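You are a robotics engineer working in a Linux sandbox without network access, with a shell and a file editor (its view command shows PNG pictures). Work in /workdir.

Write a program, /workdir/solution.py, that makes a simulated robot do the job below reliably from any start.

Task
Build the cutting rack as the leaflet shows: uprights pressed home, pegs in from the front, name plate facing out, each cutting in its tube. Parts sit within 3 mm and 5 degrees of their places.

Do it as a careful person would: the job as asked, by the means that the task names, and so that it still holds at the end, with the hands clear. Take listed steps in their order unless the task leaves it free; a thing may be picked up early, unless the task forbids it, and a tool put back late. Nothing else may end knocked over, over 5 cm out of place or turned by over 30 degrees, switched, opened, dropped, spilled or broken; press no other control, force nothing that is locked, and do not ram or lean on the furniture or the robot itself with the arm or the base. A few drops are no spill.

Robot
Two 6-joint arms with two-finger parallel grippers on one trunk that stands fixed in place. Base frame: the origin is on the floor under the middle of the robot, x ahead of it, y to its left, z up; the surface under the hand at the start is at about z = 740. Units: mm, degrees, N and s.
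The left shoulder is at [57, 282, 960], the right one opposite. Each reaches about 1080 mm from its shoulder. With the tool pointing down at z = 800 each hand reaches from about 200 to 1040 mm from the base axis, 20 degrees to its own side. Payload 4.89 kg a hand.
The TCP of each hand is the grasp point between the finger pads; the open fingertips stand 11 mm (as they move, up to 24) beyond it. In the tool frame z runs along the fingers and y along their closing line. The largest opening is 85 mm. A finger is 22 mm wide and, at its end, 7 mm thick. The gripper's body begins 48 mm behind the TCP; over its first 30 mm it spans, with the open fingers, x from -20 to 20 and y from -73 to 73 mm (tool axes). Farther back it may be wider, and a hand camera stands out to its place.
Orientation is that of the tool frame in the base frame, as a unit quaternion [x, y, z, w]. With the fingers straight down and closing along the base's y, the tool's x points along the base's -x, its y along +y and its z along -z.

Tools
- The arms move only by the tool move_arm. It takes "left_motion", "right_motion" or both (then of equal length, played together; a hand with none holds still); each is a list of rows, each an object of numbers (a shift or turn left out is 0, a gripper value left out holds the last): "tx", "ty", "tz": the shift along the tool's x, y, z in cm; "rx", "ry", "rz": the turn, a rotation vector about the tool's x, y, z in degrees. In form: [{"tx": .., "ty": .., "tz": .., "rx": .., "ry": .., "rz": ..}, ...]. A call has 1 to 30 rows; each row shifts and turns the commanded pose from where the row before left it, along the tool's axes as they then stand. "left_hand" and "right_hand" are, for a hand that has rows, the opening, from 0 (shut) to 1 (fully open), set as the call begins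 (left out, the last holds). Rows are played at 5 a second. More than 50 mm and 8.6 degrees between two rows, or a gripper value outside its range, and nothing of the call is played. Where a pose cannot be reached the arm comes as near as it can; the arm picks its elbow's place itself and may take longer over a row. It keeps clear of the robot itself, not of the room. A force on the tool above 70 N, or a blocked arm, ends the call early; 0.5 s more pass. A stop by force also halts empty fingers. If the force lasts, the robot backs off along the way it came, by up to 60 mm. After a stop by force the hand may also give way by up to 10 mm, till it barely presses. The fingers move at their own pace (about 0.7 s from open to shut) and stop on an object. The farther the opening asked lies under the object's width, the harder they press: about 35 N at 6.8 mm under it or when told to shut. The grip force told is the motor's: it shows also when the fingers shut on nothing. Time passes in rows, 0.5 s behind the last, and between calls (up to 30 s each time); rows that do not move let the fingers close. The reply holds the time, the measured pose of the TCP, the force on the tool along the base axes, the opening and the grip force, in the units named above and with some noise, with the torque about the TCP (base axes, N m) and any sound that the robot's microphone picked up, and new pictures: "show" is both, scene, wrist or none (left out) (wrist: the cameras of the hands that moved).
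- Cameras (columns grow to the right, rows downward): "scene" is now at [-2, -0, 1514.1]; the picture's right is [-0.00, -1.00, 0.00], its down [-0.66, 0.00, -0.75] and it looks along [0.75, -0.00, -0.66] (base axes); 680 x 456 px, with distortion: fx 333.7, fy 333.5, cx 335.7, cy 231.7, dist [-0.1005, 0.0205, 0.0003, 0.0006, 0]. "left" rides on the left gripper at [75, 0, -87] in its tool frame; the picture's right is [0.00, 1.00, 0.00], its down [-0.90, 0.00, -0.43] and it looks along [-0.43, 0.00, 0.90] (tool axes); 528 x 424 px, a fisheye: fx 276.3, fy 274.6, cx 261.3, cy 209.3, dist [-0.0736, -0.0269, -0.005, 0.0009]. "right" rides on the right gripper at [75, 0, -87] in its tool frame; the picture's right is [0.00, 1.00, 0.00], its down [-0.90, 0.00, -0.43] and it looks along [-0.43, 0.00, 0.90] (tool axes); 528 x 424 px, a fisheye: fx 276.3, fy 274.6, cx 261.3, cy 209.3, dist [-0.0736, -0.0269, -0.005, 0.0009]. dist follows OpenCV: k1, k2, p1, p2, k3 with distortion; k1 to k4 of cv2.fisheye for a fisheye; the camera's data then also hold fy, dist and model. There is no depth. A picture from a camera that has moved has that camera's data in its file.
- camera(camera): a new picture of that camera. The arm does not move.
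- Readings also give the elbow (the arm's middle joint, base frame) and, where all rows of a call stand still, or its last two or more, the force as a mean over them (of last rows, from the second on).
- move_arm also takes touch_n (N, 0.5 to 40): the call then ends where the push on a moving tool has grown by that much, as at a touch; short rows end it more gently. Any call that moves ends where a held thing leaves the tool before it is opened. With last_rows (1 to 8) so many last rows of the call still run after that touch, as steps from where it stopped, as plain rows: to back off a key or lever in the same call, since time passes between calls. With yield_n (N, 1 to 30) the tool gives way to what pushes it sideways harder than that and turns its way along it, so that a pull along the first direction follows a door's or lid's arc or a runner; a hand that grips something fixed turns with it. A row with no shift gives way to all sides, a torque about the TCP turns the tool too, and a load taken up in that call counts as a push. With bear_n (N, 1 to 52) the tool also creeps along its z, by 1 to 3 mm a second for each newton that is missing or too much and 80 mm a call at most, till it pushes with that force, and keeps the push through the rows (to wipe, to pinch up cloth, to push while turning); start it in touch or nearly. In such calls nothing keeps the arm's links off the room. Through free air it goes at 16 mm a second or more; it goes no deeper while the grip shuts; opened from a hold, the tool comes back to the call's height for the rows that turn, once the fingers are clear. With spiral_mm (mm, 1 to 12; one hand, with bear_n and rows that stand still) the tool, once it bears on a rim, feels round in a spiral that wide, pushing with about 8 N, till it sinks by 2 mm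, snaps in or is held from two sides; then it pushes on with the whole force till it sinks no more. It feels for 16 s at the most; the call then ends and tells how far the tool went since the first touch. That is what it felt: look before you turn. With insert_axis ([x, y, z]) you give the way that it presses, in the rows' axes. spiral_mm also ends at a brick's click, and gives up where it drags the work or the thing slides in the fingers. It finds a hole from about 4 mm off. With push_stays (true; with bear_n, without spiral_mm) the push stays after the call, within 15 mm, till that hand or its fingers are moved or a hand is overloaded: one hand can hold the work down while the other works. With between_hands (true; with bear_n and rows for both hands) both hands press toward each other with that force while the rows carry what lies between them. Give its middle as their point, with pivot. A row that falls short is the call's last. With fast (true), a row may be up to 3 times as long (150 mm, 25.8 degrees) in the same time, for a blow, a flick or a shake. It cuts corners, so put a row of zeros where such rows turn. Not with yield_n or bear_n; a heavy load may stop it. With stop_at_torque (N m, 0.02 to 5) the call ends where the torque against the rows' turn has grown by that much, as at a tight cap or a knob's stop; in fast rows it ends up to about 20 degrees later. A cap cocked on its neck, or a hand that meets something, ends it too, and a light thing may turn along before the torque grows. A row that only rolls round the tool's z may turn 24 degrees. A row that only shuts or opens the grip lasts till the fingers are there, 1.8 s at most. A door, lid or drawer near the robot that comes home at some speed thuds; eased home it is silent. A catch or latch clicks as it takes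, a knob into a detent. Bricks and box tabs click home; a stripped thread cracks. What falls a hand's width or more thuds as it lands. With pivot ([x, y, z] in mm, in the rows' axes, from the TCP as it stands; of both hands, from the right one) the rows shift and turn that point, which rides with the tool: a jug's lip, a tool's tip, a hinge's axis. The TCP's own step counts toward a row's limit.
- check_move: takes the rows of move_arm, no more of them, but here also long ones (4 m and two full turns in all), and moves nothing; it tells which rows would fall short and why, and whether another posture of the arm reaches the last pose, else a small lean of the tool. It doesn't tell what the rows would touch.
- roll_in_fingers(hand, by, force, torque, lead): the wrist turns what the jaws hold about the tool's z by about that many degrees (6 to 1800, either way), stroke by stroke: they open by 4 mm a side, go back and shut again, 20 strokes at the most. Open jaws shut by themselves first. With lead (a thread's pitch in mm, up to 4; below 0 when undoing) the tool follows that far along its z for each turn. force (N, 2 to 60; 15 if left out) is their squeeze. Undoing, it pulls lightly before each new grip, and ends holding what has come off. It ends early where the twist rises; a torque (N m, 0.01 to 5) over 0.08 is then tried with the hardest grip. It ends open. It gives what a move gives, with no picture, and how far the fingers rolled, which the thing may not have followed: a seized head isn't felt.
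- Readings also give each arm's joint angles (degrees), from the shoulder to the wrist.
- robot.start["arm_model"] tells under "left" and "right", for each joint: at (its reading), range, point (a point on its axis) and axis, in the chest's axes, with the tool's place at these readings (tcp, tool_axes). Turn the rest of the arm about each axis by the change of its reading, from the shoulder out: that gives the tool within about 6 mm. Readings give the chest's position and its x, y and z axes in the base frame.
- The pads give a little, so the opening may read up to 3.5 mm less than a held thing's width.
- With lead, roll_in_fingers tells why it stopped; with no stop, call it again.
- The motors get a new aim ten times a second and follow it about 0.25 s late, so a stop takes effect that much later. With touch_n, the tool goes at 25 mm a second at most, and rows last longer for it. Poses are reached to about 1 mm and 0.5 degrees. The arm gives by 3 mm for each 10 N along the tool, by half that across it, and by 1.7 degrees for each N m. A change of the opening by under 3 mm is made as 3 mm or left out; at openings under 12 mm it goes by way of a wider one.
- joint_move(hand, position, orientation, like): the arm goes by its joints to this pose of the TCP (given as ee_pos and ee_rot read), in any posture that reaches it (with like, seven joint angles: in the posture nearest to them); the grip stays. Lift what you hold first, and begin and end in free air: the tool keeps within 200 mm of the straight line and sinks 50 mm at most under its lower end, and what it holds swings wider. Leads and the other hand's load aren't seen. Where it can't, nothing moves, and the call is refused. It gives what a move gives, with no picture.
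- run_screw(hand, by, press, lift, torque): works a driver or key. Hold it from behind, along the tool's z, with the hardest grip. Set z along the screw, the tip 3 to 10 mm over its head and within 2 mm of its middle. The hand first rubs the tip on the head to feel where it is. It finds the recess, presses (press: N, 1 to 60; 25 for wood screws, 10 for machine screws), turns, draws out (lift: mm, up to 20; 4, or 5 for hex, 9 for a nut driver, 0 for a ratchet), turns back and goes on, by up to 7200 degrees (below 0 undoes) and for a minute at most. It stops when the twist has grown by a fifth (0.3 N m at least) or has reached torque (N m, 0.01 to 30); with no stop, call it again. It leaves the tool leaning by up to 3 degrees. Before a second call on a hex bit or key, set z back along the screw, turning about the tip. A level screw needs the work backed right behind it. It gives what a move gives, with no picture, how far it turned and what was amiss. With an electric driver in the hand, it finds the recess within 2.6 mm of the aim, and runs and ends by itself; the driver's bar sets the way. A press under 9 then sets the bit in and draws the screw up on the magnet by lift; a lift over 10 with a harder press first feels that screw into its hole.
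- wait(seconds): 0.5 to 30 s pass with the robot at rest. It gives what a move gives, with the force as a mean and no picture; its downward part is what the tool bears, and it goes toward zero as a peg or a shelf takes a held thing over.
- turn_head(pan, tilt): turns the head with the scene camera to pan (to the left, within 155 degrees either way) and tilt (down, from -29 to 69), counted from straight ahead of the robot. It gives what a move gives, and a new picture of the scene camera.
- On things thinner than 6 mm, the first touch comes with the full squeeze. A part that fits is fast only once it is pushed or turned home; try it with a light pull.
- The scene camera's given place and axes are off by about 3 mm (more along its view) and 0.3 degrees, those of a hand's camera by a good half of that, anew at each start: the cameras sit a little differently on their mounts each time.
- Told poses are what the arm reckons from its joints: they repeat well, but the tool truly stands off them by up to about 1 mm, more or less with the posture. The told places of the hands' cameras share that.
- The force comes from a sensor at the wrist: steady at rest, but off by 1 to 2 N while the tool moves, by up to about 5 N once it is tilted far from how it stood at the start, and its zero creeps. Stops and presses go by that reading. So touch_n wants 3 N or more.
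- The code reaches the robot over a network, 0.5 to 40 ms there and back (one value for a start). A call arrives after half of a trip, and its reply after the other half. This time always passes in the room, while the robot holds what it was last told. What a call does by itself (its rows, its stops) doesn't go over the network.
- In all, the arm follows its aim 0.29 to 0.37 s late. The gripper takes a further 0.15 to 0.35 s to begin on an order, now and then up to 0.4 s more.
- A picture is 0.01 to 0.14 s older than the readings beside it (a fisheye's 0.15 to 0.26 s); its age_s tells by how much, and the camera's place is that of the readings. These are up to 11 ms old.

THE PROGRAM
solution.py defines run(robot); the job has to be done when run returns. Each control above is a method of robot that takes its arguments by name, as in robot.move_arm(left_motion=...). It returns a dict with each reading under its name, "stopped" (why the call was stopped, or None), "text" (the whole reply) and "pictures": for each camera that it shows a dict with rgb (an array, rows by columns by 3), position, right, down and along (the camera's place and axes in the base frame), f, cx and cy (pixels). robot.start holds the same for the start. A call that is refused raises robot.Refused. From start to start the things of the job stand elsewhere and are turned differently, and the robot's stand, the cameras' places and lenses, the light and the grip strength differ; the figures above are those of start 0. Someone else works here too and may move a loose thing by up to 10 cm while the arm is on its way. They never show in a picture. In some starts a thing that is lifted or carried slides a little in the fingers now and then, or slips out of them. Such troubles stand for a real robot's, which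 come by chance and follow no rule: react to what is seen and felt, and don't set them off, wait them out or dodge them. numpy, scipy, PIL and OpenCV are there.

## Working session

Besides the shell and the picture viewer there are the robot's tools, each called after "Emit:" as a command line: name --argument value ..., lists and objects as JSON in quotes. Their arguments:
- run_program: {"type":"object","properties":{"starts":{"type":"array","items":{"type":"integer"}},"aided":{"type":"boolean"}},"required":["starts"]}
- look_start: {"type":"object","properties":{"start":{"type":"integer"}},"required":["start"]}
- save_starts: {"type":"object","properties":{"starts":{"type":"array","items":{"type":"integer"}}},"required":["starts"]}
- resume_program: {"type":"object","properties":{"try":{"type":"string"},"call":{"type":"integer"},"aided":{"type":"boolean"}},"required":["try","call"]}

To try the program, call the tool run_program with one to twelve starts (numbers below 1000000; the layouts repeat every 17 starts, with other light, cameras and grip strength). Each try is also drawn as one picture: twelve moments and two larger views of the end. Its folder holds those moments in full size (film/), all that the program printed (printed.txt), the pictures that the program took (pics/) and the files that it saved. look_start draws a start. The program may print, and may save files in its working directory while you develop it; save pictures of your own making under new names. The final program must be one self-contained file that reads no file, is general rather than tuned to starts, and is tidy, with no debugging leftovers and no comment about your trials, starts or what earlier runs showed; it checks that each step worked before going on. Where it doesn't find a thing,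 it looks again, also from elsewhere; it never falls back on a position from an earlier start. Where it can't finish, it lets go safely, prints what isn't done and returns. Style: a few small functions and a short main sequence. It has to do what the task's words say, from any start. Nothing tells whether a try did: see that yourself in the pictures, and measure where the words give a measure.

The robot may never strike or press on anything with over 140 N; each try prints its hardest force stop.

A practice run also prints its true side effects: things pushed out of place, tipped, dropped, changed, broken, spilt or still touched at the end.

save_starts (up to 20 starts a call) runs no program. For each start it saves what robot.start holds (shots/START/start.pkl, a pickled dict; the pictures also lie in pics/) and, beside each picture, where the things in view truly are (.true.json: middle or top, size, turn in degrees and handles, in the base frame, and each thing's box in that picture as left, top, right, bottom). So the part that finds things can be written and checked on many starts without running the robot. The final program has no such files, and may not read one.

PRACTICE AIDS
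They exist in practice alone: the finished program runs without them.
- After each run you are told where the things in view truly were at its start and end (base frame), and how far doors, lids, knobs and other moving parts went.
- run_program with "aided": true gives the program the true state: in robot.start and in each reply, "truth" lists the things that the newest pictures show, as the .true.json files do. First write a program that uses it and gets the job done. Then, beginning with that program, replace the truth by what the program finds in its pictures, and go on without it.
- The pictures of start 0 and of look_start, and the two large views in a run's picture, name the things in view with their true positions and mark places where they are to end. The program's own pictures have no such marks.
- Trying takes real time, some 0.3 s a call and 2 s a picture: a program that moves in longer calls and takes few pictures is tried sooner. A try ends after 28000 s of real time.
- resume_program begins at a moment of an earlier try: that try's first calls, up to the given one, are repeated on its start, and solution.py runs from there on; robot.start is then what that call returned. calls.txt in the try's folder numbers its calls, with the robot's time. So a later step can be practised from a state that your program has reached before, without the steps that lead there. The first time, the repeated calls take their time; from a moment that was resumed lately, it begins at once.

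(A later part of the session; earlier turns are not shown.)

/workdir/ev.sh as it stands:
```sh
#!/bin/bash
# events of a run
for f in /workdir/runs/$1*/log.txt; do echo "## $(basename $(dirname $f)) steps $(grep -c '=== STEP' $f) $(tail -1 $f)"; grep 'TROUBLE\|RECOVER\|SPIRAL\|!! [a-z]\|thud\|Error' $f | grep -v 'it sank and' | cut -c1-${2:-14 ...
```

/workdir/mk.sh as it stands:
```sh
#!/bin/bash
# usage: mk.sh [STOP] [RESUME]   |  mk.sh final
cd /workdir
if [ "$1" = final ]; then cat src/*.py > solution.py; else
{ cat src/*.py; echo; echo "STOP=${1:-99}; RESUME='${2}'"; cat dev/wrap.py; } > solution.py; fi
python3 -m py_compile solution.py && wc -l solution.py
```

```bash
cd /workdir && cat src/f_job.py src/g_job.py; cat dev/wrap.py
```

```text
# ---------------------------------------------------------------- planning

@dataclass
class Plan:
    """An arm's grip on a part: the tool's pose in the part's frame, and the fingers' opening."""
    cost: float
    arm: Arm = None
    tool: np.ndarray = None
    width: float = 0
    opening: float = 0

    @property
    def holds(self):
        return self.arm.opening > self.width - 4.5


def crowding(boxes, obstacles):
    """For each row of boxes a cost that grows as they near the obstacles; endless where they touch."""
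    near = gaps(boxes.reshape(-1, 4, 4), obstacles).reshape(len(boxes), -1)
    return np.where(near.min(1) < 0.6, np.inf, (np.maximum(0, 1 - near / 8) ** 2).sum(1) / 3)


def plan_grip(bench, arms, part, start, goal):
    """The best way to take a part from one seat to another with a single grip."""
    costs, widths, tools = map(np.array, zip(*part.kind.grips))
    poses = np.array([start.pose, goal.pose, start.exit @ start.pose, goal.exit @ goal.pose])[:, None] @ tools
    tilt = np.degrees(np.arccos(np.clip(-poses[..., 2, 2], -1, 1))).max(0)
    others = [TABLE_BOX, *bench.boxes(without=[part])]
    stations = []   # the part's pose, the hand's rise over it, whether the hand is open
    for seat in (start, goal):
        stations += [(seat.pose, 0, False), *((seat.pose, rise, True) for rise in (0, 25, 50))]
    stations += [(pose(share * goal.exit[:3, 3]) @ goal.pose, 0, False) for share in (0.4, 1)]
    best = Plan(np.inf)
    for arm, width, (slack, extra) in product(arms, set(widths), ((14, 0), (7, 1.5))):
        spare, roll = arm.spare(poses).min(0), abs(arm.posture(poses)[3]).max(0)
        total = costs + extra + (tilt / 12) ** 2 + (roll / 130) ** 2 + 2 * np.exp(-spare / 12) + np.exp(-spare / 100)
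        total[(spare < 0) | (tilt > 56) | (widths != width)] = np.inf
        wide = min(85, width + slack)
        for batch in np.array_split(np.argsort(total), len(total) // 40 + 1):
            for place, rise, is_open in stations:
                batch = batch[total[batch] < best.cost]
                if len(batch):
                    hand = arm.boxes(at(z=rise) @ place @ tools[batch], wide if is_open else width)
                    total[batch] += crowding(hand, np.array([*others, *(place @ part.kind.boxes)[part.kind.tender]]))
            for i in batch:
                if total[i] < best.cost:
                    best = Plan(total[i], arm, tools[i], width, wide)
    return best


def lowest(boxes):
    return (boxes[:, 2, 3] - abs(boxes[:, 2, :3]).sum(1)).min()


def highest(boxes):
    return (boxes[:, 2, 3] + abs(boxes[:, 2, :3]).sum(1)).max(initial=TABLE + 140)


def plan_route(bench, arm, goal):
    """Poses that take the hand and its load to the goal: straight if near, else over everything."""
    load = [thing for thing in bench.things if thing.seat.owner is arm]
    carried = np.concatenate([NO_BOXES, *(inv(arm.pose) @ thing.boxes for thing in load)])
    obstacles = np.array([TABLE_BOX, *bench.boxes(without=load)])

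    def moving(tool):
        return np.concatenate([arm.boxes(tool, round(arm.opening)), tool @ carried])

    def raised(tool, margin):
        return at(z=max(0, highest(obstacles) + margin - lowest(moving(tool)))) @ tool

    def path(corners, step):
        return [arm.within_reach(tool) for a, b in zip([arm.pose, *corners], corners) for tool in arm.line(a, b, step)]

    def clearance(tools):
        return min(gaps(moving(tool), obstacles).min() for tool in tools)

    routes = [[goal]] if distance(arm.pose, goal) < 110 else []
    routes += [[raised(arm.pose, margin), raised(goal, margin), goal] for margin in (25, 5, -25, -55)]
    at_ends = clearance([arm.pose, goal])
    for needed in (min(8, at_ends - 0.5), min(0.5, at_ends - 0.5)):
        for corners in routes:
            if clearance(path(corners, 14)) > needed:
                tools = [arm.pose, *path(corners, 30)]
                return [tool for leg in zip(tools, tools[1:]) for tool in arm.line(*leg, 8 if clearance(leg) < 12 else 40)]
    raise Trouble("there is no free way for the hand")


# ---------------------------------------------------------------- the job

HOVER = 70
STEADY = (0.25, 0.5, 0.25, 0.3, 0.3, 0.3)
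ON_MOUNT = (1.5, 1.5, 2, 0.3, 0.3, 0.3)
STAND_OFF = {DARK_RAIL: (-75, 0, 0), GREEN_RAIL: (-75, 0, 0), PLATE: (-25, 0, 0), PEG: (0, 0, 12)}
LOOSE_THINGS = (GREEN_RAIL, DARK_RAIL, HOLDER, HOLDER, BLOCK, BLOCK, STAND, PEG, PEG)


class Job:
    def __init__(self, robot):
        self.robot, self.bench = robot, Bench()
        self.arms = [Arm(robot, "left"), Arm(robot, "right")]
        self.base = self.busy = None
        self.done = []

    # ------------------------------------------------------------ getting about

    def travel(self, arm, goal):
        if self.busy not in (None, arm):
            self.park(self.busy)
        self.busy = arm
        stop = arm.follow(plan_route(self.bench, arm, goal))
        if stop:
            raise Trouble(f"a move ended early: {stop}")

    def park(self, arm):
        self.travel(arm, tool_at(480, arm.sign * 520, 1080))
        self.busy = None

    def look_from(self, arm, tool):
        self.travel(arm, tool)
        return arm.look()

    def head_view(self):
        return View(self.robot.turn_head(pan=0, tilt=42)["pictures"]["scene"], np.eye(4), NO_BOXES)

    # ------------------------------------------------------------ finding things

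    def survey(self):
        """Finds the base, sets the hands' cameras right by it, and then finds all the rest."""
        for arm in self.arms:
            self.park(arm)
        views = [self.head_view()]
        self.base = self.bench.add(BASE, at())
        if not self.bench.search(self.base, views):
            raise Trouble("the base is not to be found")
        for arm in self.arms:
            self.calibrate(arm)
            x, y = self.base.pose[:2, 3]
            views += [self.look_from(arm, tool_at(x - 110, y + arm.sign * aside, 1060, 0, -10)) for aside in (110, 380)]
        for kind in LOOSE_THINGS:
            self.find(self.bench.add(kind, at()), views, self.base.pose[:3, 3])
        for kind in (DARK_RAIL, GREEN_RAIL):
            self.bench.add(REST, self.bench.all(kind)[0].pose @ at(z=-12))
        for cutting in self.bench.all(CUTTING):
            cutting.plant = max(LEAVES, key=lambda plant: leafiness(cutting, plant, views))

    def look_at(self, point):
        """A view of a point from above, by the hand that reaches there best."""
        tool = tool_at(point[0] - 25, point[1], highest(self.bench.boxes()) + 60, 0, -10)
        return self.look_from(max(self.arms, key=lambda arm: arm.spare(tool)), tool)

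    def find(self, thing, views, near):
        """Searches the views for a thing, then the table from close by, beginning near a point."""
        spots = [apply(self.base.pose, np.array((x, y, 0))) for x in (-130, 0, 110) for y in range(-480, 481, 160)]
        for spot in (None, *sorted(spots, key=lambda spot: norm(spot - near))):
            if self.bench.search(thing, views if spot is None else [self.look_at(spot)]):
                if thing.kind in (HOLDER, BLOCK, STAND, DARK_RAIL, GREEN_RAIL):
                    return
                if self.bench.search(thing, [self.look_at(thing.pose[:3, 3])], around(thing, 25)):
                    return
        raise Trouble(f"the {thing.kind.name} is not to be found")

    def calibrate(self, arm):
        """Learns how the camera sits on its hand from four views of the base."""
        views = []
        for aside, height, yaw in ((150, 200, 0), (60, 150, 90), (60, 90, 0), (60, 90, -90)):
            views.append(self.look_from(arm, at(*self.base.pose[:3, 3]) @ tool_at(-20, arm.sign * aside, height, yaw=yaw)))
            self.bench.fit(self.base, views[-1:], on_table(BASE, 7))
        for scale in (1, 0.3):
            spread = scale * np.array((*on_table(BASE, 2), *ON_MOUNT))
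            motion, mount, support = align(self.base.edges, views, grown(self.base.boxes, -1.5), self.base.pose, spread)
            self.base.pose, arm.mount = motion @ self.base.pose, arm.mount @ mount
            for view in views:
                view.pose = view.pose @ mount

    def locate(self, thing, view):
        """Measures a thing anew, after the one that it stands on; tells whether that one is found."""
        root = thing.root
        found = (self.bench.fit(root, [view], on_table(root.kind, 2)) > GOOD_FIT
                 or self.bench.search(root, [view], around(root, 130)))
        return found

    def shows(self, part, view):
        """Measures a part anew; tells whether the view shows it in its seat."""
        if not self.locate(part, view):
            return False
        return part.seat.owner is None or self.bench.fit(part, [view], IN_SEAT, part.pose) > part.kind.least_fit

    def confirms(self, part, view):
        """Tells whether a part is in its seat beyond doubt: of a cutting the leaves must show too."""
        return self.shows(part, view) and (not part.plant or leafiness(part, part.plant, [view]) > 0.15)

    def check_hold(self, plan, part, view):
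        """Measures how the part sits in the fingers: as before, or slid down and drooping."""
        if not plan.holds:
            raise Trouble(f"the {part.kind.name} is not in the fingers")
        pads = plan.arm.pose @ at(z=fingertip(plan.width) - 6)
        level = unit(np.cross(pads[:3, 1], -Z))
        pads[:3, 0], pads[:3, 2] = level, np.cross(level, pads[:3, 1])
        before = part.seat
        support, steady = self.bench.fit(part, [view], STEADY, pads), part.seat
        part.seat = before
        slid = max(self.bench.fit(part, [view], (0.5, 0.5, 4, 0.3, part.kind.swing, 0.3), pads) for _ in range(2))
        if slid < support + 0.08:
            part.seat = steady
        if max(support, slid) < part.kind.least_fit:
            raise Trouble(f"the {part.kind.name} has moved in the fingers")

    def measure(self, plan, part, seat):
        """Measures the held part and its seat in one picture; tells whether the seat is found."""
        view = plan.arm.look()
        self.check_hold(plan, part, view)
        if seat.owner is None:
            return True
        found = self.locate(seat.owner, view)
        if found and seat.owner.seat.owner:
            self.bench.fit(seat.owner, [view], IN_SEAT, seat.owner.pose)
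        return found

    # ------------------------------------------------------------ moving parts

    def pick(self, plan, part):
        arm, planned = plan.arm, part.pose

        def aim(height):
            if not self.shows(part, arm.look()) or distance(planned, part.pose) > 6 or angle(planned, part.pose) > 6:
                raise Trouble(f"the {part.kind.name} is not where it was")
            arm.slide(at(z=height) @ part.pose @ plan.tool)

        self.travel(arm, at(z=HOVER) @ part.pose @ plan.tool)
        arm.grip(plan.opening)
        aim(HOVER)
        if arm.slide(part.pose @ plan.tool, touch_n=6):
            raise Trouble(f"the fingers met something by the {part.kind.name}")
        aim(0)
        if part.kind is CUTTING:
            arm.clasp(plan.width)
        else:
            arm.grip(plan.width - 8)
        held = inv(arm.pose) @ part.pose
        held[1, 3] = inv(plan.tool)[1, 3]
        way, part.seat = part.seat.exit, Seat(arm, held)
        arm.slide(way @ arm.pose, touch_n=25)
        self.check_hold(plan, part, arm.look())

    def place(self, plan, part, seat):
        arm, in_rack = plan.arm, seat.owner is not None and seat.owner.root is self.base
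        stand_off = pose(STAND_OFF.get(part.kind, (0, 0, 0))) if in_rack else at()
        insert = self.push_in if in_rack and part.kind is PEG else self.lower_in
        for _ in range(3):
            self.travel(arm, stand_off @ entrance(part, seat))
            if not self.measure(plan, part, seat):
                raise Trouble(f"the {seat.owner.root.kind.name} is not where it was")
            if insert(plan, part, seat):
                break
            arm.shift((entrance(part, seat) - arm.pose)[:3, 3] * abs(unit(seat.exit[:3, 3])), touch_n=25)
        else:
            raise Trouble(f"the {part.kind.name} does not go in")
        part.seat = seat
        self.release(plan)
        if in_rack and part.kind is UPRIGHT:
            self.press(arm, part)
        if not (self.confirms(part, arm.look()) or self.confirms(part, self.look_at(part.pose[:3, 3]))):
            raise Trouble(f"the {part.kind.name} is not seen in its place")

    def lower_in(self, plan, part, seat):
        """Lowers a part into its seat, and feels round where it catches; tells whether it is in."""
        arm, left = plan.arm, np.inf
        slack = 12 if part.kind is UPRIGHT and seat.owner is self.base else 2
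        arm.slide(entrance(part, seat), touch_n=12)
        for _ in range(6):
            arm.shift(to_go(part, seat) - Z, 2.5, touch_n=part.kind.touch)
            self.measure(plan, part, seat)
            before, left = left, -to_go(part, seat)[2]
            if left < slack:
                return norm(to_go(part, seat)[:2]) < 4
            if left > before - 1:
                if part.kind is CUTTING:
                    break
                arm.feel_in()
        return False

    def push_in(self, plan, peg, seat):
        """Lays a peg's tip on the rail and slides it into its hole; tells whether it is in."""
        arm = plan.arm
        arm.slide(at(z=3) @ entrance(peg, seat), 2, touch_n=4)
        arm.shift(-6 * Z, 0.6, touch_n=3)
        height = arm.pose[2, 3]
        for depth in (-23, 1, 1, 1):
            x, y, _ = (seat.pose @ at(depth) - peg.pose)[:3, 3]
            arm.shift((x, y, height - arm.pose[2, 3]), 1.5, touch_n=4)
            self.measure(plan, peg, seat)
            left = to_go(peg, seat) @ seat.pose[:3, 0]
            if not 1.5 < left < 27.5:
                break
        return left < 2

    def release(self, plan):
        plan.arm.grip(plan.opening)
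        plan.arm.slide(plan.arm.within_reach(at(z=HOVER) @ plan.arm.pose), 8)

    def press(self, arm, upright):
        """Presses an upright home with the shut fingers."""
        home = upright.pose @ at(z=104 + fingertip(0)) @ DOWN
        arm.grip(0)
        for _ in range(3):
            self.travel(arm, at(z=25) @ home)
            arm.slide(home, 2, touch_n=5)
            arm.follow([arm.pose] * 20, bear_n=50)
            proud = arm.pose[2, 3] - home[2, 3]
            for _ in range(2):  # the first move only takes the push off
                arm.slide(at(z=HOVER) @ home, 12)
            if proud < 2:
                return
        raise Trouble("the upright does not snap home")

    def stopovers(self, part):
        """Free seats where a part may be put down to be gripped anew."""
        if part.kind is CUTTING:
            seats = [Seat(tube, at(z=120), (0, 0, 74)) for tube in self.bench.all(TUBE)]
            seats += [Seat(block, place, (0, 0, rise)) for block in self.bench.all(BLOCK) for _, place, rise in CONTENTS[BLOCK]]
            return [seat for seat in seats if min(distance(seat.pose, t.pose) for t in self.bench.all(CUTTING)) > 20]
        if part.kind is GREEN_RAIL:
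            return [Seat(None, self.bench.all(REST)[0].pose @ at(z=12))]
        if part.kind is PEG:
            seats = [Seat(None, self.base.pose @ at(x, y)) for x in (-150, -100) for y in (-150, -50, 50, 150)]
            return [seat for seat in seats if gaps(seat.pose @ PEG.boxes, self.bench.boxes()).min() > 9]
        return []

    def next_move(self, part, goal):
        """The plan for the part's next move and where that ends: at the goal or at a stopover."""
        best = plan_grip(self.bench, self.arms, part, part.seat, goal)
        cost, end = best.cost, goal
        for seat in self.stopovers(part) if cost > 11 else ():
            if distance(seat.pose, goal.pose) > 20:
                there, onward = (plan_grip(self.bench, self.arms, part, *leg) for leg in ((part.seat, seat), (seat, goal)))
                if max(there.cost, onward.cost) + 5 < cost:
                    best, cost, end = there, max(there.cost, onward.cost) + 5, seat
        return best, end

    def source(self, kind, goal, plant):
        """The nearest free part of a kind."""
        free = [thing for thing in self.bench.all(kind) if thing not in self.done and thing.plant == plant]
        return min(free, key=lambda thing: thing.pose[0, 3] if plant else distance(thing.pose, goal.pose))

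    def put_back(self, plan, part, seat):
        """Returns a held part to a seat; failing that, lowers it until it stands on something."""
        try:
            self.place(plan, part, seat)
        except Trouble:
            if part.seat.owner is plan.arm and plan.holds:
                plan.arm.shift((TABLE - lowest(part.boxes) - 5) * Z, touch_n=4)

    def recover(self, plan, part, seats):
        """Frees the hand after a trouble, and finds the part again: in one of the seats or on the table."""
        if part.seat.owner is plan.arm and plan.holds:
            self.put_back(plan, part, seats[0])
        last_seen = part.pose[:3, 3]
        if part.seat.owner is plan.arm:
            part.seat = seats[0]
        self.release(plan)
        for seat in sorted(seats, key=lambda seat: norm(seat.pose[:3, 3] - last_seen)):
            if seat.owner:
                view = self.look_at(seat.pose[:3, 3])
                if not self.locate(seat.owner, view):
                    self.find(seat.owner.root, [view], seat.pose[:3, 3])
                    view = self.look_at(seat.pose[:3, 3])
                part.seat = seat
                if self.confirms(part, view):
                    return
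        part.seat = Seat(None, at())
        if not part.kind.colour:
            raise Trouble(f"the {part.kind.name} is lost")
        self.find(part, [self.look_at(last_seen)], last_seen)

    def install(self, kind, goal, plant=None):
        """Brings a part to its place in the rack, setting about it anew after each trouble."""
        part = self.source(kind, goal, plant)
        for _ in range(8):
            origin, (plan, seat) = part.seat, self.next_move(part, goal)
            if plan.arm is None:
                raise Trouble(f"there is no way to grip the {kind.name}")
            try:
                self.pick(plan, part)
                self.place(plan, part, seat)
            except Trouble as trouble:
                print(f"{trouble}; trying again".capitalize())
                self.recover(plan, part, [origin, seat])
            if part.seat.owner is goal.owner and distance(part.pose, goal.pose) < 3:
                self.done.append(part)
                return part
        raise Trouble(f"the {kind.name} could not be put in its place")

    def ease(self, goal, plant):
        """How easily the hand that is nearest to a cutting reaches its goal."""
        arm = min(self.arms, key=lambda arm: norm(arm.shoulder - self.source(CUTTING, goal, plant).pose[:3, 3]))
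        return arm.spare(goal.pose @ DOWN)

    def build(self):
        base = self.base
        uprights = [self.install(UPRIGHT, Seat(base, at(5, y, 24), (0, 0, 28))) for y in UPRIGHT_YS]
        self.install(DARK_RAIL, Seat(base, at(5, 0, 48.7), (0, 0, 90)))
        green = self.install(GREEN_RAIL, Seat(base, at(5, 0, 94), (0, 0, 45)))
        for upright in uprights:
            self.install(PEG, Seat(upright, at(-8, 0, 78.2), (-38, 0, 0)))
        self.install(PLATE, Seat(base, at(-32.5, 0, 24), (0, 0, 20)))
        tubes = [self.install(TUBE, Seat(green, at(0, y, -87), (0, 0, 106))) for y in TUBE_YS]
        goals = [(Seat(tube, at(z=120), (0, 0, 74)), plant) for tube, plant in zip(tubes, PLANT_ORDER)]
        goals.sort(key=lambda entry: self.ease(*entry))
        while goals:
            possible = (i for i, (goal, plant) in enumerate(goals) if self.next_move(self.source(CUTTING, goal, plant), goal)[0].arm)
            self.install(CUTTING, *goals.pop(next(possible, 0)))


def leafiness(cutting, plant, views):
    """How much of the place of a cutting's leaves has that plant's colour, from 0 to 1."""
    leaves = apply(cutting.pose, np.array(list(product((-2, 0, 2), range(-9, 10, 3), range(20, 52, 4)))))
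    hues = np.concatenate([pick_out(view.plan, view.cells(leaves))[:, :2] for view in views])
    return np.nan_to_num(np.exp(-(norm(hues - LEAVES[plant], axis=1) / 0.3) ** 2)).mean()


def entrance(part, seat):
    """The pose of the hand that holds a part just outside its seat."""
    return seat.exit @ seat.pose @ inv(part.seat.place)


def to_go(part, seat):
    return (seat.pose - part.pose)[:3, 3]


def run(robot):
    job = Job(robot)
    job.survey()
    job.build()
    job.park(job.busy)


# ======================= DEV HARNESS =======================
import pickle as _pk, io as _io, time as _time, traceback as _tb, os as _os, sys as _sys
_KINDS={k.name:k for k in globals().values() if isinstance(k,Kind)}
_S=dict(n=0,clock=0,fit=0,log=None,job=None,t0=_time.time())
np.set_printoptions(precision=1,suppress=True,linewidth=200)
def _log(*a):
    if _S['log']: _S['log'].write(f"[{_S['n']}|{_S['clock']:.0f}] "+' '.join(map(str,a))+'\n'); _S['log'].flush()
def _p(T): return ' '.join(f'{v:.1f}' for v in T[:3,3])+' / '+' '.join(f'{v:.2f}' for v in rotvec(T))
class _Robot:
    def __init__(s,r): s._r=r; s.start=r.start; s.Refused=r.Refused
    def __getattr__(s,name):
        f=getattr(s._r,name)
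        def call(**kw):
            rep=f(**kw); _S['n']+=1; _S['clock']=rep.get('clock',_S['clock']); _S['rep']=rep if 'clock' in rep else _S.get('rep')
            if rep.get('truth'): _S['truth']=rep['truth']
            if (rep.get('stopped') and 'as much as was asked' not in rep['stopped']) or 'sound' in rep['text'] or 'heard' in rep['text']: _log('  !!',(rep.get('stopped') or '')[:150],'|',[l for l in rep['text'].split('\n') if 'sound' in l or 'heard' in l])
            _S['text']=rep['text']
            return rep
        return call
class _Pk(_pk.Pickler):
    def persistent_id(s,o):
        if isinstance(o,Kind): return ('kind',o.name)
        if isinstance(o,_Robot): return ('robot',)
        if isinstance(o,type) and globals().get(o.__name__) is o and o.__module__==Kind.__module__: return ('class',o.__name__)
class _Un(_pk.Unpickler):
    def persistent_load(s,i): return _KINDS[i[1]] if i[0]=='kind' else globals()[i[1]] if i[0]=='class' else _S.get('robot')
def _view_state(v): return dict(lens={**v.lens,'rgb':cv2.imencode('.png',v.lens['rgb'])[1]},pose=v.pose,hands=v.hands)
def _wrap(cls,name,before=None,after=None):
    if not hasattr(cls,name): return
    f=getattr(cls,name)
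    def g(*a,**k):
        c=before(*a,**k) if before else None
        try: r=f(*a,**k)
        except Trouble as e:
            if not getattr(e,'seen',0): _log('TROUBLE in',name,':',e); e.seen=1
            raise
        if after: after(r,c,*a,**k)
        return r
    setattr(cls,name,g)
def _after_follow(r,c,s,path,**o):
    rep=_S['rep']; h=s.side
    if h+'_hand' in o: _log(f"  {h[0]} grip {o[h+'_hand']*85:.1f} ->",s.opening,rep[h+'_grip_force'],'F',rep[h+'_ft_force'],r or '')
    elif o or r or distance(s.pose,path[-1])>4: _log(f'  {h[0]} move',*(f'{k}={v}' for k,v in o.items()),'err',s.pose[:3,3]-path[-1][:3,3],f'{angle(s.pose,path[-1]):.1f}deg F',rep[h+'_ft_force'],s.opening,(r or '')[:18])
def _after_look(v,c,s,*a):
    v.id=_S['n']; _pk.dump(_view_state(v),open(f'v{v.id}.pkl','wb'))
def _before_fit(b,t,views,spread,frame=None):
    if not _S.get('searching'):
        with open(f"f{_S['fit']}.pkl",'wb') as f: _Pk(f).dump((b,t,[getattr(v,'id',0) for v in views],spread,frame))
    return t.pose
def _after_fit(r,c,b,t,views,spread,frame=None):
    if _S.get('searching'): return
    F=at(*c[:3,3]) if frame is None else frame; d=inv(F)@t.pose@inv(c)@F
    _log(f"  fit{_S['fit']} v{getattr(views[0],'id',0)} {t.kind.name}{' HELD' if isinstance(t.seat.owner,Arm) else ''} sup {float(r):.2f} d {_p(d)}"+(f'  at {t.pose[0,3]:.1f} {t.pose[1,3]:.1f} {yaw_of(t.pose):.2f}' if t.seat.owner is None else '')); _S['fit']+=1
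def _before_search(b,t,views,*a,**k):
    with open(f"s{_S['n']}_{b.things.index(t)}.pkl",'wb') as f: _Pk(f).dump((b,t,[getattr(v,'id',0) for v in views],a,k))
    _S['searching']=1
def _after_search(r,c,b,t,*a,**k):
    _S['searching']=0; _log('  search',t.kind.name,r,_p(t.pose))
def _plan_txt(p,part):
    T=part.pose@p.tool; return f'{p.arm.side} cost {p.cost:.1f} w {p.width} o {p.opening} at {p.tool[:3,3]} z {np.round(T[:3,2],2).tolist()} yaw {yaw_of(T@DOWN):.0f} spare {float(p.arm.spare(T)):.0f}'
_wrap(Arm,'follow',after=_after_follow); _wrap(Arm,'look',after=_after_look); _wrap(Job,'head_view',after=_after_look)
_wrap(Bench,'fit',_before_fit,_after_fit); _wrap(Bench,'search',_before_search,_after_search)
_wrap(Job,'pick',lambda j,p,part,*a:_log('PICK',part.kind.name,part.plant or '',part.pose[:3,3],_plan_txt(p,part)))
_wrap(Job,'place',lambda j,p,part,seat,*a:_log('PLACE',part.kind.name,seat.pose[:3,3]))
_wrap(Job,'calibrate',after=lambda r,c,j,arm,*a:_log('MOUNT',arm.side,_p(arm.mount)))
for _n in ('travel','locate','check_hold','press','survey','next_move','find'): _wrap(Job,_n)
_wrap(Job,'recover',lambda j,p,part,*a:_log('RECOVER',part.kind.name),lambda r,c,j,p,part,*a:_log('RECOVERED',part.seat.owner and part.seat.owner.kind.name,_p(part.pose)))
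_wrap(Arm,'feel_in',after=lambda r,c,a:_log('SPIRAL',[l for l in _S['text'].split(chr(10)) if 'first touch' in l],(_S['rep']['stopped'] or '')[28:90]))
_install=Job.install
def _inst(j,kind,*a,**k):
    i=_S.get('i',0); _S['i']=i+1
    if i<len(j.done): return j.done[i]
    with open(f'ck{i}.pkl','wb') as f: _Pk(f).dump((j,_S['n']))
    _log(f"=== STEP {i} {kind.name} (resume call {_S['n']}) real {_time.time()-_S['t0']:.0f}")
    if i>=STOP: raise KeyboardInterrupt
    return _install(j,kind,*a,**k)
Job.install=_inst
_run=run
def run(robot):
    _S['log']=open('log.txt','w'); r=_S['robot']=_Robot(robot); _S['t0']=_time.time()
    if RESUME:
        j,_S['n']=_Un(open(RESUME,'rb')).load()
        Job.__init__=lambda s,robot: s.__dict__.update(j.__dict__); Job.survey=lambda s:None
    try: _run(r)
    except KeyboardInterrupt: pass
    except Exception: _log(_tb.format_exc()); print(_tb.format_exc().split(chr(10))[-2])
    _log('END real',round(_time.time()-_S['t0']))
```

```bash
cd /workdir && cat dev/ed.py && cat dev/t2.py && ./mk.sh
```

```text
def sub(f,a,b,n=1):
    f='/workdir/'+f; s=open(f).read(); assert a in s,(f,a); open(f,'w').write(s.replace(a,b) if n==0 else s.replace(a,b,n))
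def between(f,a,b,new):
    f='/workdir/'+f; s=open(f).read(); i=s.index(a); j=s.index(b,i) if b else len(s); open(f,'w').write(s[:i]+new+s[j:])
from lib import *
import time
class R: start=load('/workdir/shots/0/start.pkl')
K={k.name:k for k in list(globals().values()) if isinstance(k,Kind)}
only=os.environ.get('ONLY','')
for s in map(int,sys.argv[1:]):
    j=Job(R); t0=time.time(); out=[]
    for n,T in load(f'/workdir/tmp/lay{s}.pkl'): j.bench.add(K[n],T)
    j.base=j.bench.all(BASE)[0]
    for k in (DARK_RAIL,GREEN_RAIL): j.bench.add(REST,j.bench.all(k)[0].pose@at(z=-12))
    for c,p in zip(sorted(j.bench.all(CUTTING),key=lambda t:(t.pose[1,3]<j.base.pose[1,3],t.pose[0,3])),['coleus','inch plant','inch plant','pothos','coleus','pothos']): c.plant=p
    def pick(p,part):
        out.append(f'{part.kind.name[0]}{p.arm.side[0].upper()}{p.cost:.0f}')
        if only and only in part.kind.name: T=part.pose@p.tool; out.append(f'[o{p.opening:.0f} {p.tool[:3,3].round(1)} z{T[:2,2].round(2)}]')
    def place(p,part,seat): part.seat=seat
    j.pick,j.place=pick,place
    try: j.build()
    except Trouble as e: out.append(f'!! {e}')
    print(s,' '.join(out),f'{time.time()-t0:.0f}s',flush=True)
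1212 solution.py
```

Emit:
run_program --starts '[9,10,11,13,15,16]'

```text
start 9: the program ran to its end; ended at 1062 s after 597 calls; force stops 0; side effects: none; picture: runs/023_start9/film.png
truly, at the start (base frame, mm): rack base middle [796.0, 43.0, 756.0], turned -95.0 degrees; locking peg middle [710.0, 388.0, 749.0], turned -85.0 degrees; locking peg middle [679.0, 439.0, 749.0], turned -95.0 degrees; dark rail middle [685.0, 50.0, 756.0], turned -90.0 degrees; green rail middle [954.0, 10.0, 756.0], turned -96.0 degrees; rooting tube middle [666.0, 305.0, 808.0], turned -86.0 degrees; pothos cutting middle [854.0, -323.0, 812.0], turned -90.0 degrees; rooting tube middle [721.0, 308.0, 808.0], turned -86.0 degrees; inch plant cutting middle [884.0, 455.0, 812.0], turned -99.0 degrees; rooting tube middle [775.0, 312.0, 808.0], turned -86.0 degrees; coleus cutting middle [765.0, 474.0, 812.0], turned -99.0 degrees; rooting tube middle [642.0, -215.0, 808.0], turned -88.0 degrees; pothos cutting middle [974.0, -324.0, 812.0], turned -90.0 degrees; rooting tube middle [697.0, -213.0, 808.0], turned -88.0 degrees; inch plant cutting middle [825.0, 465.0, 812.0], turned -99.0 degrees; rooting tube middle [752.0, -211.0, 808.0], turned -88.0 degrees
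truly, at the end (base frame, mm): rack base middle [796.0, 43.0, 756.0], turned -95.0 degrees; locking peg middle [816.0, 217.0, 851.0], turned -96.0 degrees; locking peg middle [782.0, -131.0, 851.0], turned -95.0 degrees; dark rail middle [802.0, 43.0, 793.0], turned -95.0 degrees; green rail middle [802.0, 43.0, 838.0], turned -95.0 degrees; rooting tube middle [804.0, 68.0, 807.0], turned -95.0 degrees; pothos cutting middle [814.0, 172.0, 864.0], turned -96.0 degrees; rooting tube middle [809.0, 120.0, 807.0], turned -96.0 degrees; inch plant cutting middle [809.0, 121.0, 864.0], turned -95.0 degrees; rooting tube middle [814.0, 172.0, 807.0], turned -96.0 degrees; coleus cutting middle [790.0, -88.0, 864.0], turned -96.0 degrees; rooting tube middle [789.0, -87.0, 807.0], turned -96.0 degrees; pothos cutting middle [799.0, 18.0, 864.0], turned -96.0 degrees; rooting tube middle [794.0, -34.0, 807.0], turned -87.0 degrees; inch plant cutting middle [795.0, -34.0, 864.0], turned -96.0 degrees; rooting tube middle [799.0, 17.0, 807.0], turned -95.0 degrees

start 10: the program ran to its end; ended at 578 s after 314 calls; force stops 0; side effects: none; picture: runs/023_start10/film.png
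truly, at the start (base frame, mm): rack base middle [854.0, 4.0, 756.0], turned -98.0 degrees; locking peg middle [810.0, 408.0, 749.0], turned -101.0 degrees; locking peg middle [707.0, 337.0, 749.0], turned -55.0 degrees; dark rail middle [720.0, 6.0, 756.0], turned -92.0 degrees; green rail middle [979.0, 16.0, 756.0], turned -89.0 degrees; rooting tube middle [730.0, 265.0, 808.0], turned -90.0 degrees; pothos cutting middle [822.0, -411.0, 812.0], turned -77.0 degrees; rooting tube middle [785.0, 265.0, 808.0], turned -90.0 degrees; inch plant cutting middle [1031.0, 382.0, 812.0], turned -79.0 degrees; rooting tube middle [840.0, 265.0, 808.0], turned -90.0 degrees; coleus cutting middle [913.0, 360.0, 812.0], turned -79.0 degrees; rooting tube middle [777.0, -255.0, 808.0], turned -96.0 degrees; pothos cutting middle [939.0, -384.0, 812.0], turned -77.0 degrees; rooting tube middle [832.0, -260.0, 808.0], turned -96.0 degrees; inch plant cutting middle [972.0, 371.0, 812.0], turned -79.0 degrees; rooting tube middle [886.0, -266.0, 808.0], turned -96.0 degrees
truly, at the end (base frame, mm): rack base middle [854.0, 4.0, 756.0], turned -98.0 degrees; locking peg middle [810.0, 408.0, 749.0], turned -101.0 degrees; locking peg middle [690.0, -122.0, 749.0], turned -100.0 degrees; dark rail middle [859.0, 4.0, 793.0], turned -98.0 degrees; green rail middle [859.0, 3.0, 838.0], turned -98.0 degrees; rooting tube middle [730.0, 265.0, 808.0], turned -90.0 degrees; pothos cutting middle [822.0, -411.0, 812.0], turned -77.0 degrees; rooting tube middle [785.0, 265.0, 808.0], turned -90.0 degrees; inch plant cutting middle [1031.0, 382.0, 812.0], turned -79.0 degrees; rooting tube middle [840.0, 265.0, 808.0], turned -90.0 degrees; coleus cutting middle [913.0, 360.0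, 812.0], turned -79.0 degrees; rooting tube middle [777.0, -255.0, 808.0], turned -96.0 degrees; pothos cutting middle [939.0, -384.0, 812.0], turned -77.0 degrees; rooting tube middle [832.0, -260.0, 808.0], turned -96.0 degrees; inch plant cutting middle [972.0, 371.0, 812.0], turned -79.0 degrees; rooting tube middle [886.0, -266.0, 808.0], turned -96.0 degrees
The fingers met something by the peg; trying again
The fingers met something by the peg; trying again
The fingers met something by the peg; trying again
The fingers met something by the peg; trying again
The fingers met something by the peg; trying again
The fingers met something by the peg; trying again
The fingers met something by the peg; trying again
<run_path>.Trouble: the peg could not be put in its place

start 11: the program ran to its end; ended at 1102 s after 628 calls; force stops 0; side effects: none; picture: runs/023_start11/film.png
truly, at the start (base frame, mm): rack base middle [845.0, -63.0, 756.0], turned -90.0 degrees; locking peg middle [709.0, 277.0, 749.0], turned -89.0 degrees; locking peg middle [738.0, 367.0, 749.0], turned 2.0 degrees; dark rail middle [741.0, -50.0, 756.0], turned -90.0 degrees; green rail middle [1012.0, -62.0, 756.0], turned -92.0 degrees; rooting tube middle [737.0, 206.0, 808.0], turned -88.0 degrees; pothos cutting middle [832.0, -463.0, 812.0], turned -81.0 degrees; rooting tube middle [792.0, 208.0, 808.0], turned -88.0 degrees; inch plant cutting middle [936.0, 336.0, 812.0], turned -98.0 degrees; rooting tube middle [847.0, 209.0, 808.0], turned -88.0 degrees; coleus cutting middle [817.0, 353.0, 812.0], turned -98.0 degrees; rooting tube middle [731.0, -316.0, 808.0], turned -90.0 degrees; pothos cutting middle [951.0, -445.0, 812.0], turned -81.0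 degrees; rooting tube middle [786.0, -316.0, 808.0], turned -90.0 degrees; inch plant cutting middle [877.0, 344.0, 812.0], turned -98.0 degrees; rooting tube middle [841.0, -316.0, 808.0], turned -90.0 degrees
truly, at the end (base frame, mm): rack base middle [845.0, -63.0, 756.0], turned -90.0 degrees; locking peg middle [847.0, 112.0, 851.0], turned -90.0 degrees; locking peg middle [849.0, -238.0, 851.0], turned -90.0 degrees; dark rail middle [850.0, -63.0, 793.0], turned -90.0 degrees; green rail middle [850.0, -63.0, 838.0], turned -90.0 degrees; rooting tube middle [850.0, -37.0, 807.0], turned -89.0 degrees; pothos cutting middle [850.0, 66.0, 864.0], turned -89.0 degrees; rooting tube middle [849.0, 15.0, 807.0], turned -88.0 degrees; inch plant cutting middle [849.0, 15.0, 864.0], turned -89.0 degrees; rooting tube middle [849.0, 66.0, 807.0], turned -90.0 degrees; coleus cutting middle [851.0, -194.0, 864.0], turned -90.0 degrees; rooting tube middle [851.0, -194.0, 807.0], turned -89.0 degrees; pothos cutting middle [849.0, -90.0, 864.0], turned -89.0 degrees; rooting tube middle [850.0, -141.0, 807.0], turned -90.0 degrees; inch plant cutting middle [850.0, -141.0, 864.0], turned -93.0 degrees; rooting tube middle [850.0, -90.0, 807.0], turned -90.0 degrees

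start 13: the program ran to its end; ended at 1049 s after 632 calls; force stops 0; side effects: none; picture: runs/023_start13/film.png
truly, at the start (base frame, mm): rack base middle [835.0, 8.0, 756.0], turned -93.0 degrees; locking peg middle [725.0, 343.0, 749.0], turned -103.0 degrees; locking peg middle [739.0, 433.0, 749.0], turned -83.0 degrees; dark rail middle [734.0, 11.0, 756.0], turned -88.0 degrees; green rail middle [978.0, -16.0, 756.0], turned -88.0 degrees; rooting tube middle [730.0, 265.0, 808.0], turned -90.0 degrees; pothos cutting middle [880.0, -361.0, 812.0], turned -105.0 degrees; rooting tube middle [785.0, 265.0, 808.0], turned -90.0 degrees; inch plant cutting middle [975.0, 417.0, 812.0], turned -66.0 degrees; rooting tube middle [840.0, 265.0, 808.0], turned -90.0 degrees; coleus cutting middle [865.0, 369.0, 812.0], turned -66.0 degrees; rooting tube middle [728.0, -271.0, 808.0], turned -89.0 degrees; pothos cutting middle [996.0, -392.0, 812.0], turned -105.0 degrees; rooting tube middle [783.0, -270.0, 808.0], turned -89.0 degrees; inch plant cutting middle [920.0, 393.0, 812.0], turned -66.0 degrees; rooting tube middle [837.0, -268.0, 808.0], turned -89.0 degrees
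truly, at the end (base frame, mm): rack base middle [835.0, 8.0, 756.0], turned -93.0 degrees; locking peg middle [844.0, 183.0, 851.0], turned -92.0 degrees; locking peg middle [829.0, -167.0, 851.0], turned -93.0 degrees; dark rail middle [840.0, 8.0, 793.0], turned -93.0 degrees; green rail middle [840.0, 8.0, 838.0], turned -93.0 degrees; rooting tube middle [841.0, 34.0, 807.0], turned -93.0 degrees; pothos cutting middle [847.0, 139.0, 864.0], turned -89.0 degrees; rooting tube middle [844.0, 85.0, 807.0], turned -93.0 degrees; inch plant cutting middle [845.0, 86.0, 864.0], turned -93.0 degrees; rooting tube middle [847.0, 138.0, 807.0], turned -93.0 degrees; coleus cutting middle [833.0, -122.0, 864.0], turned -93.0 degrees; rooting tube middle [834.0, -122.0, 807.0], turned -93.0 degrees; pothos cutting middle [839.0, -17.0, 864.0], turned -93.0 degrees; rooting tube middle [836.0, -70.0, 807.0], turned -93.0 degrees; inch plant cutting middle [837.0, -70.0, 864.0], turned -93.0 degrees; rooting tube middle [839.0, -18.0, 807.0], turned -93.0 degrees

start 15: the program ran to its end; ended at 1037 s after 594 calls; force stops 0; side effects: none; picture: runs/023_start15/film.png
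truly, at the start (base frame, mm): rack base middle [779.0, 87.0, 756.0], turned -87.0 degrees; locking peg middle [619.0, 450.0, 749.0], turned -91.0 degrees; locking peg middle [650.0, 556.0, 749.0], turned -65.0 degrees; dark rail middle [606.0, 88.0, 756.0], turned -90.0 degrees; green rail middle [904.0, 64.0, 756.0], turned -96.0 degrees; rooting tube middle [649.0, 378.0, 808.0], turned -94.0 degrees; pothos cutting middle [797.0, -323.0, 812.0], turned -62.0 degrees; rooting tube middle [703.0, 374.0, 808.0], turned -94.0 degrees; inch plant cutting middle [822.0, 481.0, 812.0], turned -84.0 degrees; rooting tube middle [758.0, 371.0, 808.0], turned -94.0 degrees; coleus cutting middle [702.0, 469.0, 812.0], turned -84.0 degrees; rooting tube middle [615.0, -168.0, 808.0], turned -90.0 degrees; pothos cutting middle [903.0, -267.0, 812.0], turned -62.0 degrees; rooting tube middle [670.0, -168.0, 808.0], turned -90.0 degrees; inch plant cutting middle [762.0, 475.0, 812.0], turned -84.0 degrees; rooting tube middle [725.0, -168.0, 808.0], turned -90.0 degrees
truly, at the end (base frame, mm): rack base middle [779.0, 87.0, 756.0], turned -87.0 degrees; locking peg middle [771.0, 261.0, 851.0], turned -87.0 degrees; locking peg middle [792.0, -88.0, 851.0], turned -87.0 degrees; dark rail middle [784.0, 87.0, 793.0], turned -87.0 degrees; green rail middle [784.0, 87.0, 838.0], turned -87.0 degrees; rooting tube middle [792.0, -43.0, 807.0], turned -87.0 degrees; pothos cutting middle [776.0, 216.0, 864.0], turned -86.0 degrees; rooting tube middle [779.0, 165.0, 807.0], turned -86.0 degrees; inch plant cutting middle [779.0, 165.0, 864.0], turned -87.0 degrees; rooting tube middle [776.0, 217.0, 807.0], turned -86.0 degrees; coleus cutting middle [792.0, -43.0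, 864.0], turned -86.0 degrees; rooting tube middle [789.0, 8.0, 807.0], turned -81.0 degrees; pothos cutting middle [785.0, 61.0, 864.0], turned -86.0 degrees; rooting tube middle [786.0, 60.0, 807.0], turned -86.0 degrees; inch plant cutting middle [790.0, 9.0, 864.0], turned -87.0 degrees; rooting tube middle [783.0, 112.0, 807.0], turned -86.0 degrees

start 16: the program ran to its end; ended at 1079 s after 648 calls; force stops 0; side effects: none; picture: runs/023_start16/film.png
truly, at the start (base frame, mm): rack base middle [757.0, -42.0, 756.0], turned -94.0 degrees; locking peg middle [647.0, 299.0, 749.0], turned 35.0 degrees; locking peg middle [610.0, 365.0, 749.0], turned -95.0 degrees; dark rail middle [615.0, -51.0, 756.0], turned -94.0 degrees; green rail middle [866.0, -43.0, 756.0], turned -90.0 degrees; rooting tube middle [630.0, 215.0, 808.0], turned -90.0 degrees; pothos cutting middle [694.0, -459.0, 812.0], turned -76.0 degrees; rooting tube middle [685.0, 215.0, 808.0], turned -90.0 degrees; inch plant cutting middle [889.0, 338.0, 812.0], turned -85.0 degrees; rooting tube middle [740.0, 215.0, 808.0], turned -90.0 degrees; coleus cutting middle [770.0, 327.0, 812.0], turned -85.0 degrees; rooting tube middle [640.0, -314.0, 808.0], turned -88.0 degrees; pothos cutting middle [810.0, -429.0, 812.0], turned -76.0 degrees; rooting tube middle [695.0, -313.0, 808.0], turned -88.0 degrees; inch plant cutting middle [829.0, 333.0, 812.0], turned -85.0 degrees; rooting tube middle [750.0, -311.0, 808.0], turned -88.0 degrees
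truly, at the end (base frame, mm): rack base middle [757.0, -43.0, 756.0], turned -94.0 degrees; locking peg middle [770.0, 132.0, 851.0], turned -94.0 degrees; locking peg middle [748.0, -218.0, 851.0], turned -94.0 degrees; dark rail middle [762.0, -43.0, 793.0], turned -94.0 degrees; green rail middle [761.0, -43.0, 838.0], turned -94.0 degrees; rooting tube middle [763.0, -17.0, 807.0], turned -94.0 degrees; pothos cutting middle [769.0, 88.0, 864.0], turned -94.0 degrees; rooting tube middle [767.0, 35.0, 807.0], turned -93.0 degrees; inch plant cutting middle [767.0, 35.0, 864.0], turned -94.0 degrees; rooting tube middle [770.0, 87.0, 807.0], turned -94.0 degrees; coleus cutting middle [753.0, -173.0, 864.0], turned -94.0 degrees; rooting tube middle [753.0, -173.0, 807.0], turned -96.0 degrees; pothos cutting middle [760.0, -69.0, 864.0], turned -94.0 degrees; rooting tube middle [756.0, -121.0, 807.0], turned -93.0 degrees; inch plant cutting middle [756.0, -120.0, 864.0], turned -94.0 degrees; rooting tube middle [760.0, -69.0, 807.0], turned -93.0 degrees
The tube has moved in the fingers; trying again
```

```bash
cd /workdir && ./ev.sh 023 && grep -n -A40 'STEP 4 ' runs/023_start10/log.txt | cut -c1-200 | head -90
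```

```text
## 023_start10 steps 5 [314|578] END real 545
[188|326] TROUBLE in pick : the fingers met something by the peg
[188|326] RECOVER peg
[200|346] RECOVERED None 683.7 -121.3 740.0 / 0.00 0.00 -9.33
[207|364] TROUBLE in pick : the fingers met something by the peg
[207|364] RECOVER peg
[219|385] RECOVERED None 683.6 -121.7 740.0 / 0.00 0.00 -10.32
[226|403] TROUBLE in pick : the fingers met something by the peg
[226|403] RECOVER peg
[238|424] RECOVERED None 683.9 -120.9 740.0 / 0.00 0.00 -10.23
[245|442] TROUBLE in pick : the fingers met something by the peg
[245|442] RECOVER peg
[257|462] RECOVERED None 683.4 -121.4 740.0 / 0.00 0.00 -8.81
[264|480] TROUBLE in pick : the fingers met something by the peg
[264|480] RECOVER peg
[276|501] RECOVERED None 683.6 -121.4 740.0 / 0.00 0.00 -9.09
[283|519] TROUBLE in pick : the fingers met something by the peg
[283|519] RECOVER peg
[295|540] RECOVERED None 683.8 -121.1 740.0 / 0.00 0.00 -10.11
[302|558] TROUBLE in pick : the fingers met something by the peg
[302|558] RECOVER peg
[314|578] RECOVERED None 683.5 -121.4 740.0 / 0.00 0.00 -9.17
## 023_start11 steps 19 [628|1102] END real 1274
## 023_start13 steps 19 [632|1049] END real 1211
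## 023_start15 steps 19 [594|1037] END real 1139
## 023_start16 steps 19 [648|1079] END real 1220
[168|302] SPIRAL ['the right tool went since the first touch: [0.3, -0.6, -6.2]'] 
[322|545] TROUBLE in check_hold : the tube has moved in the fingers
[322|545] RECOVER tube
[338|563] RECOVERED tube holder 684.9 215.7 748.0 / 0.04 0.36 0.06
## 023_start9 steps 19 [597|1062] END real 1177
137:[157|274] === STEP 4 peg (resume call 157) real 316
138-[157|274] PICK peg  [702.2 333.2 740. ] left cost 4.2 w 48 o 62 at [ 6.   0.  24.5] z [0.0, -0.0, -1.0] yaw -55 spare 267
139-[160|285]   l grip 62.0 -> 62.1 0.0 F [-0.2, -0.4, 0.4] 
140-[162|286]   fit72 v162 peg sup 0.88 d -0.1 0.1 0.0 / 0.00 0.00 0.01  at 702.1 333.3 35.23
141-[164|291]   l move touch_n=6 err [-0.1  0.6  0.1] 0.2deg F [-0.4, -0.3, 0.8] 62.1 
142-[166|292]   fit73 v166 peg sup 0.79 d 0.3 -0.3 0.0 / 0.00 0.00 1.09  at 702.4 333.0 36.32
143-[168|294]   l grip 40.0 -> 48.1 26.8 F [-0.4, -0.4, 0.9] 
144-[169|296]   l move touch_n=25 err [ 0.  -0.1 -0.8] 0.0deg F [-0.2, -0.4, -0.3] 48.1 
145-[171|297]   fit74 v171 peg HELD sup 0.80 d -0.0 0.0 0.0 / -0.00 -0.01 -0.01
146-[171|297]   fit75 v171 peg HELD sup 0.78 d -0.0 0.0 0.0 / 0.00 -0.68 -0.01
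147-[171|297]   fit76 v171 peg HELD sup 0.79 d -0.0 0.1 0.1 / 0.01 -0.15 -0.01
148-[171|297] PLACE peg [ 683.2 -121.8  740. ]
149-[174|305]   fit77 v174 peg HELD sup 0.90 d -0.0 0.1 0.0 / 0.00 -0.00 -0.01
150-[174|305]   fit78 v174 peg HELD sup 0.88 d -0.1 0.1 0.2 / -0.01 -0.64 -0.01
151-[174|305]   fit79 v174 peg HELD sup 0.86 d -0.0 0.0 -0.0 / -0.01 -0.39 0.00
152-[175|306]   l move touch_n=12 err [0.1 0.3 0.1] 0.4deg F [-0.2, -0.4, 0.9] 48.1 
153-[176|309]   l move touch_n=12 err [ 0.6 -0.   0.9] 0.2deg F [-0.6, -0.5, 2.5] 48.1 
154-[178|310]   fit80 v178 peg HELD sup 0.80 d 0.0 -0.0 0.0 / -0.02 -0.00 0.02
155-[178|310]   fit81 v178 peg HELD sup 0.80 d -0.0 -0.0 0.1 / -0.02 -0.80 0.02
156-[178|310]   fit82 v178 peg HELD sup 0.79 d -0.0 -0.0 0.1 / -0.02 -0.54 0.03
157-[179|311]   l grip 62.0 -> 62.1 0.1 F [-0.1, -0.2, 0.4] 
158-[182|314]   fit83 v182 peg sup 0.86 d 0.5 0.9 0.0 / 0.00 0.00 -0.38  at 683.8 -121.0 -8.82
159-[182|314] PICK peg  [ 683.8 -121.   740. ] left cost 4.9 w 20 o 27 at [-13.5   0.   30.3] z [0.0, -0.0, -1.0] yaw -9 spare 103
160-[184|319]   l grip 27.0 -> 27.3 0.1 F [-0.2, 0.0, 0.6] 
161-[186|320]   fit84 v186 peg sup 0.83 d 0.2 -0.2 0.0 / 0.00 0.00 -1.05  at 684.0 -121.2 -9.87
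162-[188|326]   l move touch_n=6 err [ 0.1 -0.4  5.3] 0.5deg F [-0.4, -0.6, 1.2] 27.3 stopped in row 18 
163-[188|326] TROUBLE in pick : the fingers met something by the peg
164-[188|326] RECOVER peg
165-[189|326]   l grip 27.0 -> 26.7 0.1 F [-0.4, -0.6, 0.5] 
166-[193|334]   fit85 v193 base sup 0.86 d 1.3 -0.6 0.0 / 0.00 0.00 0.50  at 854.9 3.9 -7.94
167-[193|334]   fit86 v193 base sup 0.82 d 0.0 0.0 0.0 / 0.00 0.00 0.04  at 854.9 4.0 -7.90
168-[193|334]   fit87 v193 peg sup 0.37 d 0.0 -0.0 0.0 / 0.00 0.00 -0.00
169-[197|344]   search peg True 683.8 -121.4 740.0 / 0.00 0.00 -8.92
170-[200|346]   search peg True 683.7 -121.3 740.0 / 0.00 0.00 -9.33
171-[200|346] RECOVERED None 683.7 -121.3 740.0 / 0.00 0.00 -9.33
172-[200|346] PICK peg  [ 683.7 -121.3  740. ] left cost 4.9 w 20 o 27 at [-13.5   0.   30.3] z [0.0, -0.0, -1.0] yaw -9 spare 103
173-[203|358]   l grip 27.0 -> 26.7 0.0 F [-0.1, 0.2, 0.3] 
174-[205|359]   fit88 v205 peg sup 0.92 d 0.5 -0.1 0.0 / 0.00 0.00 -0.21  at 684.2 -121.4 -9.55
175-[207|364]   l move touch_n=6 err [-0.3  0.2  5.1] 0.4deg F [-0.4, -0.1, 1.2] 27.3 stopped in row 18 
176-[207|364] TROUBLE in pick : the fingers met something by the peg
177-[207|364] RECOVER peg
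```

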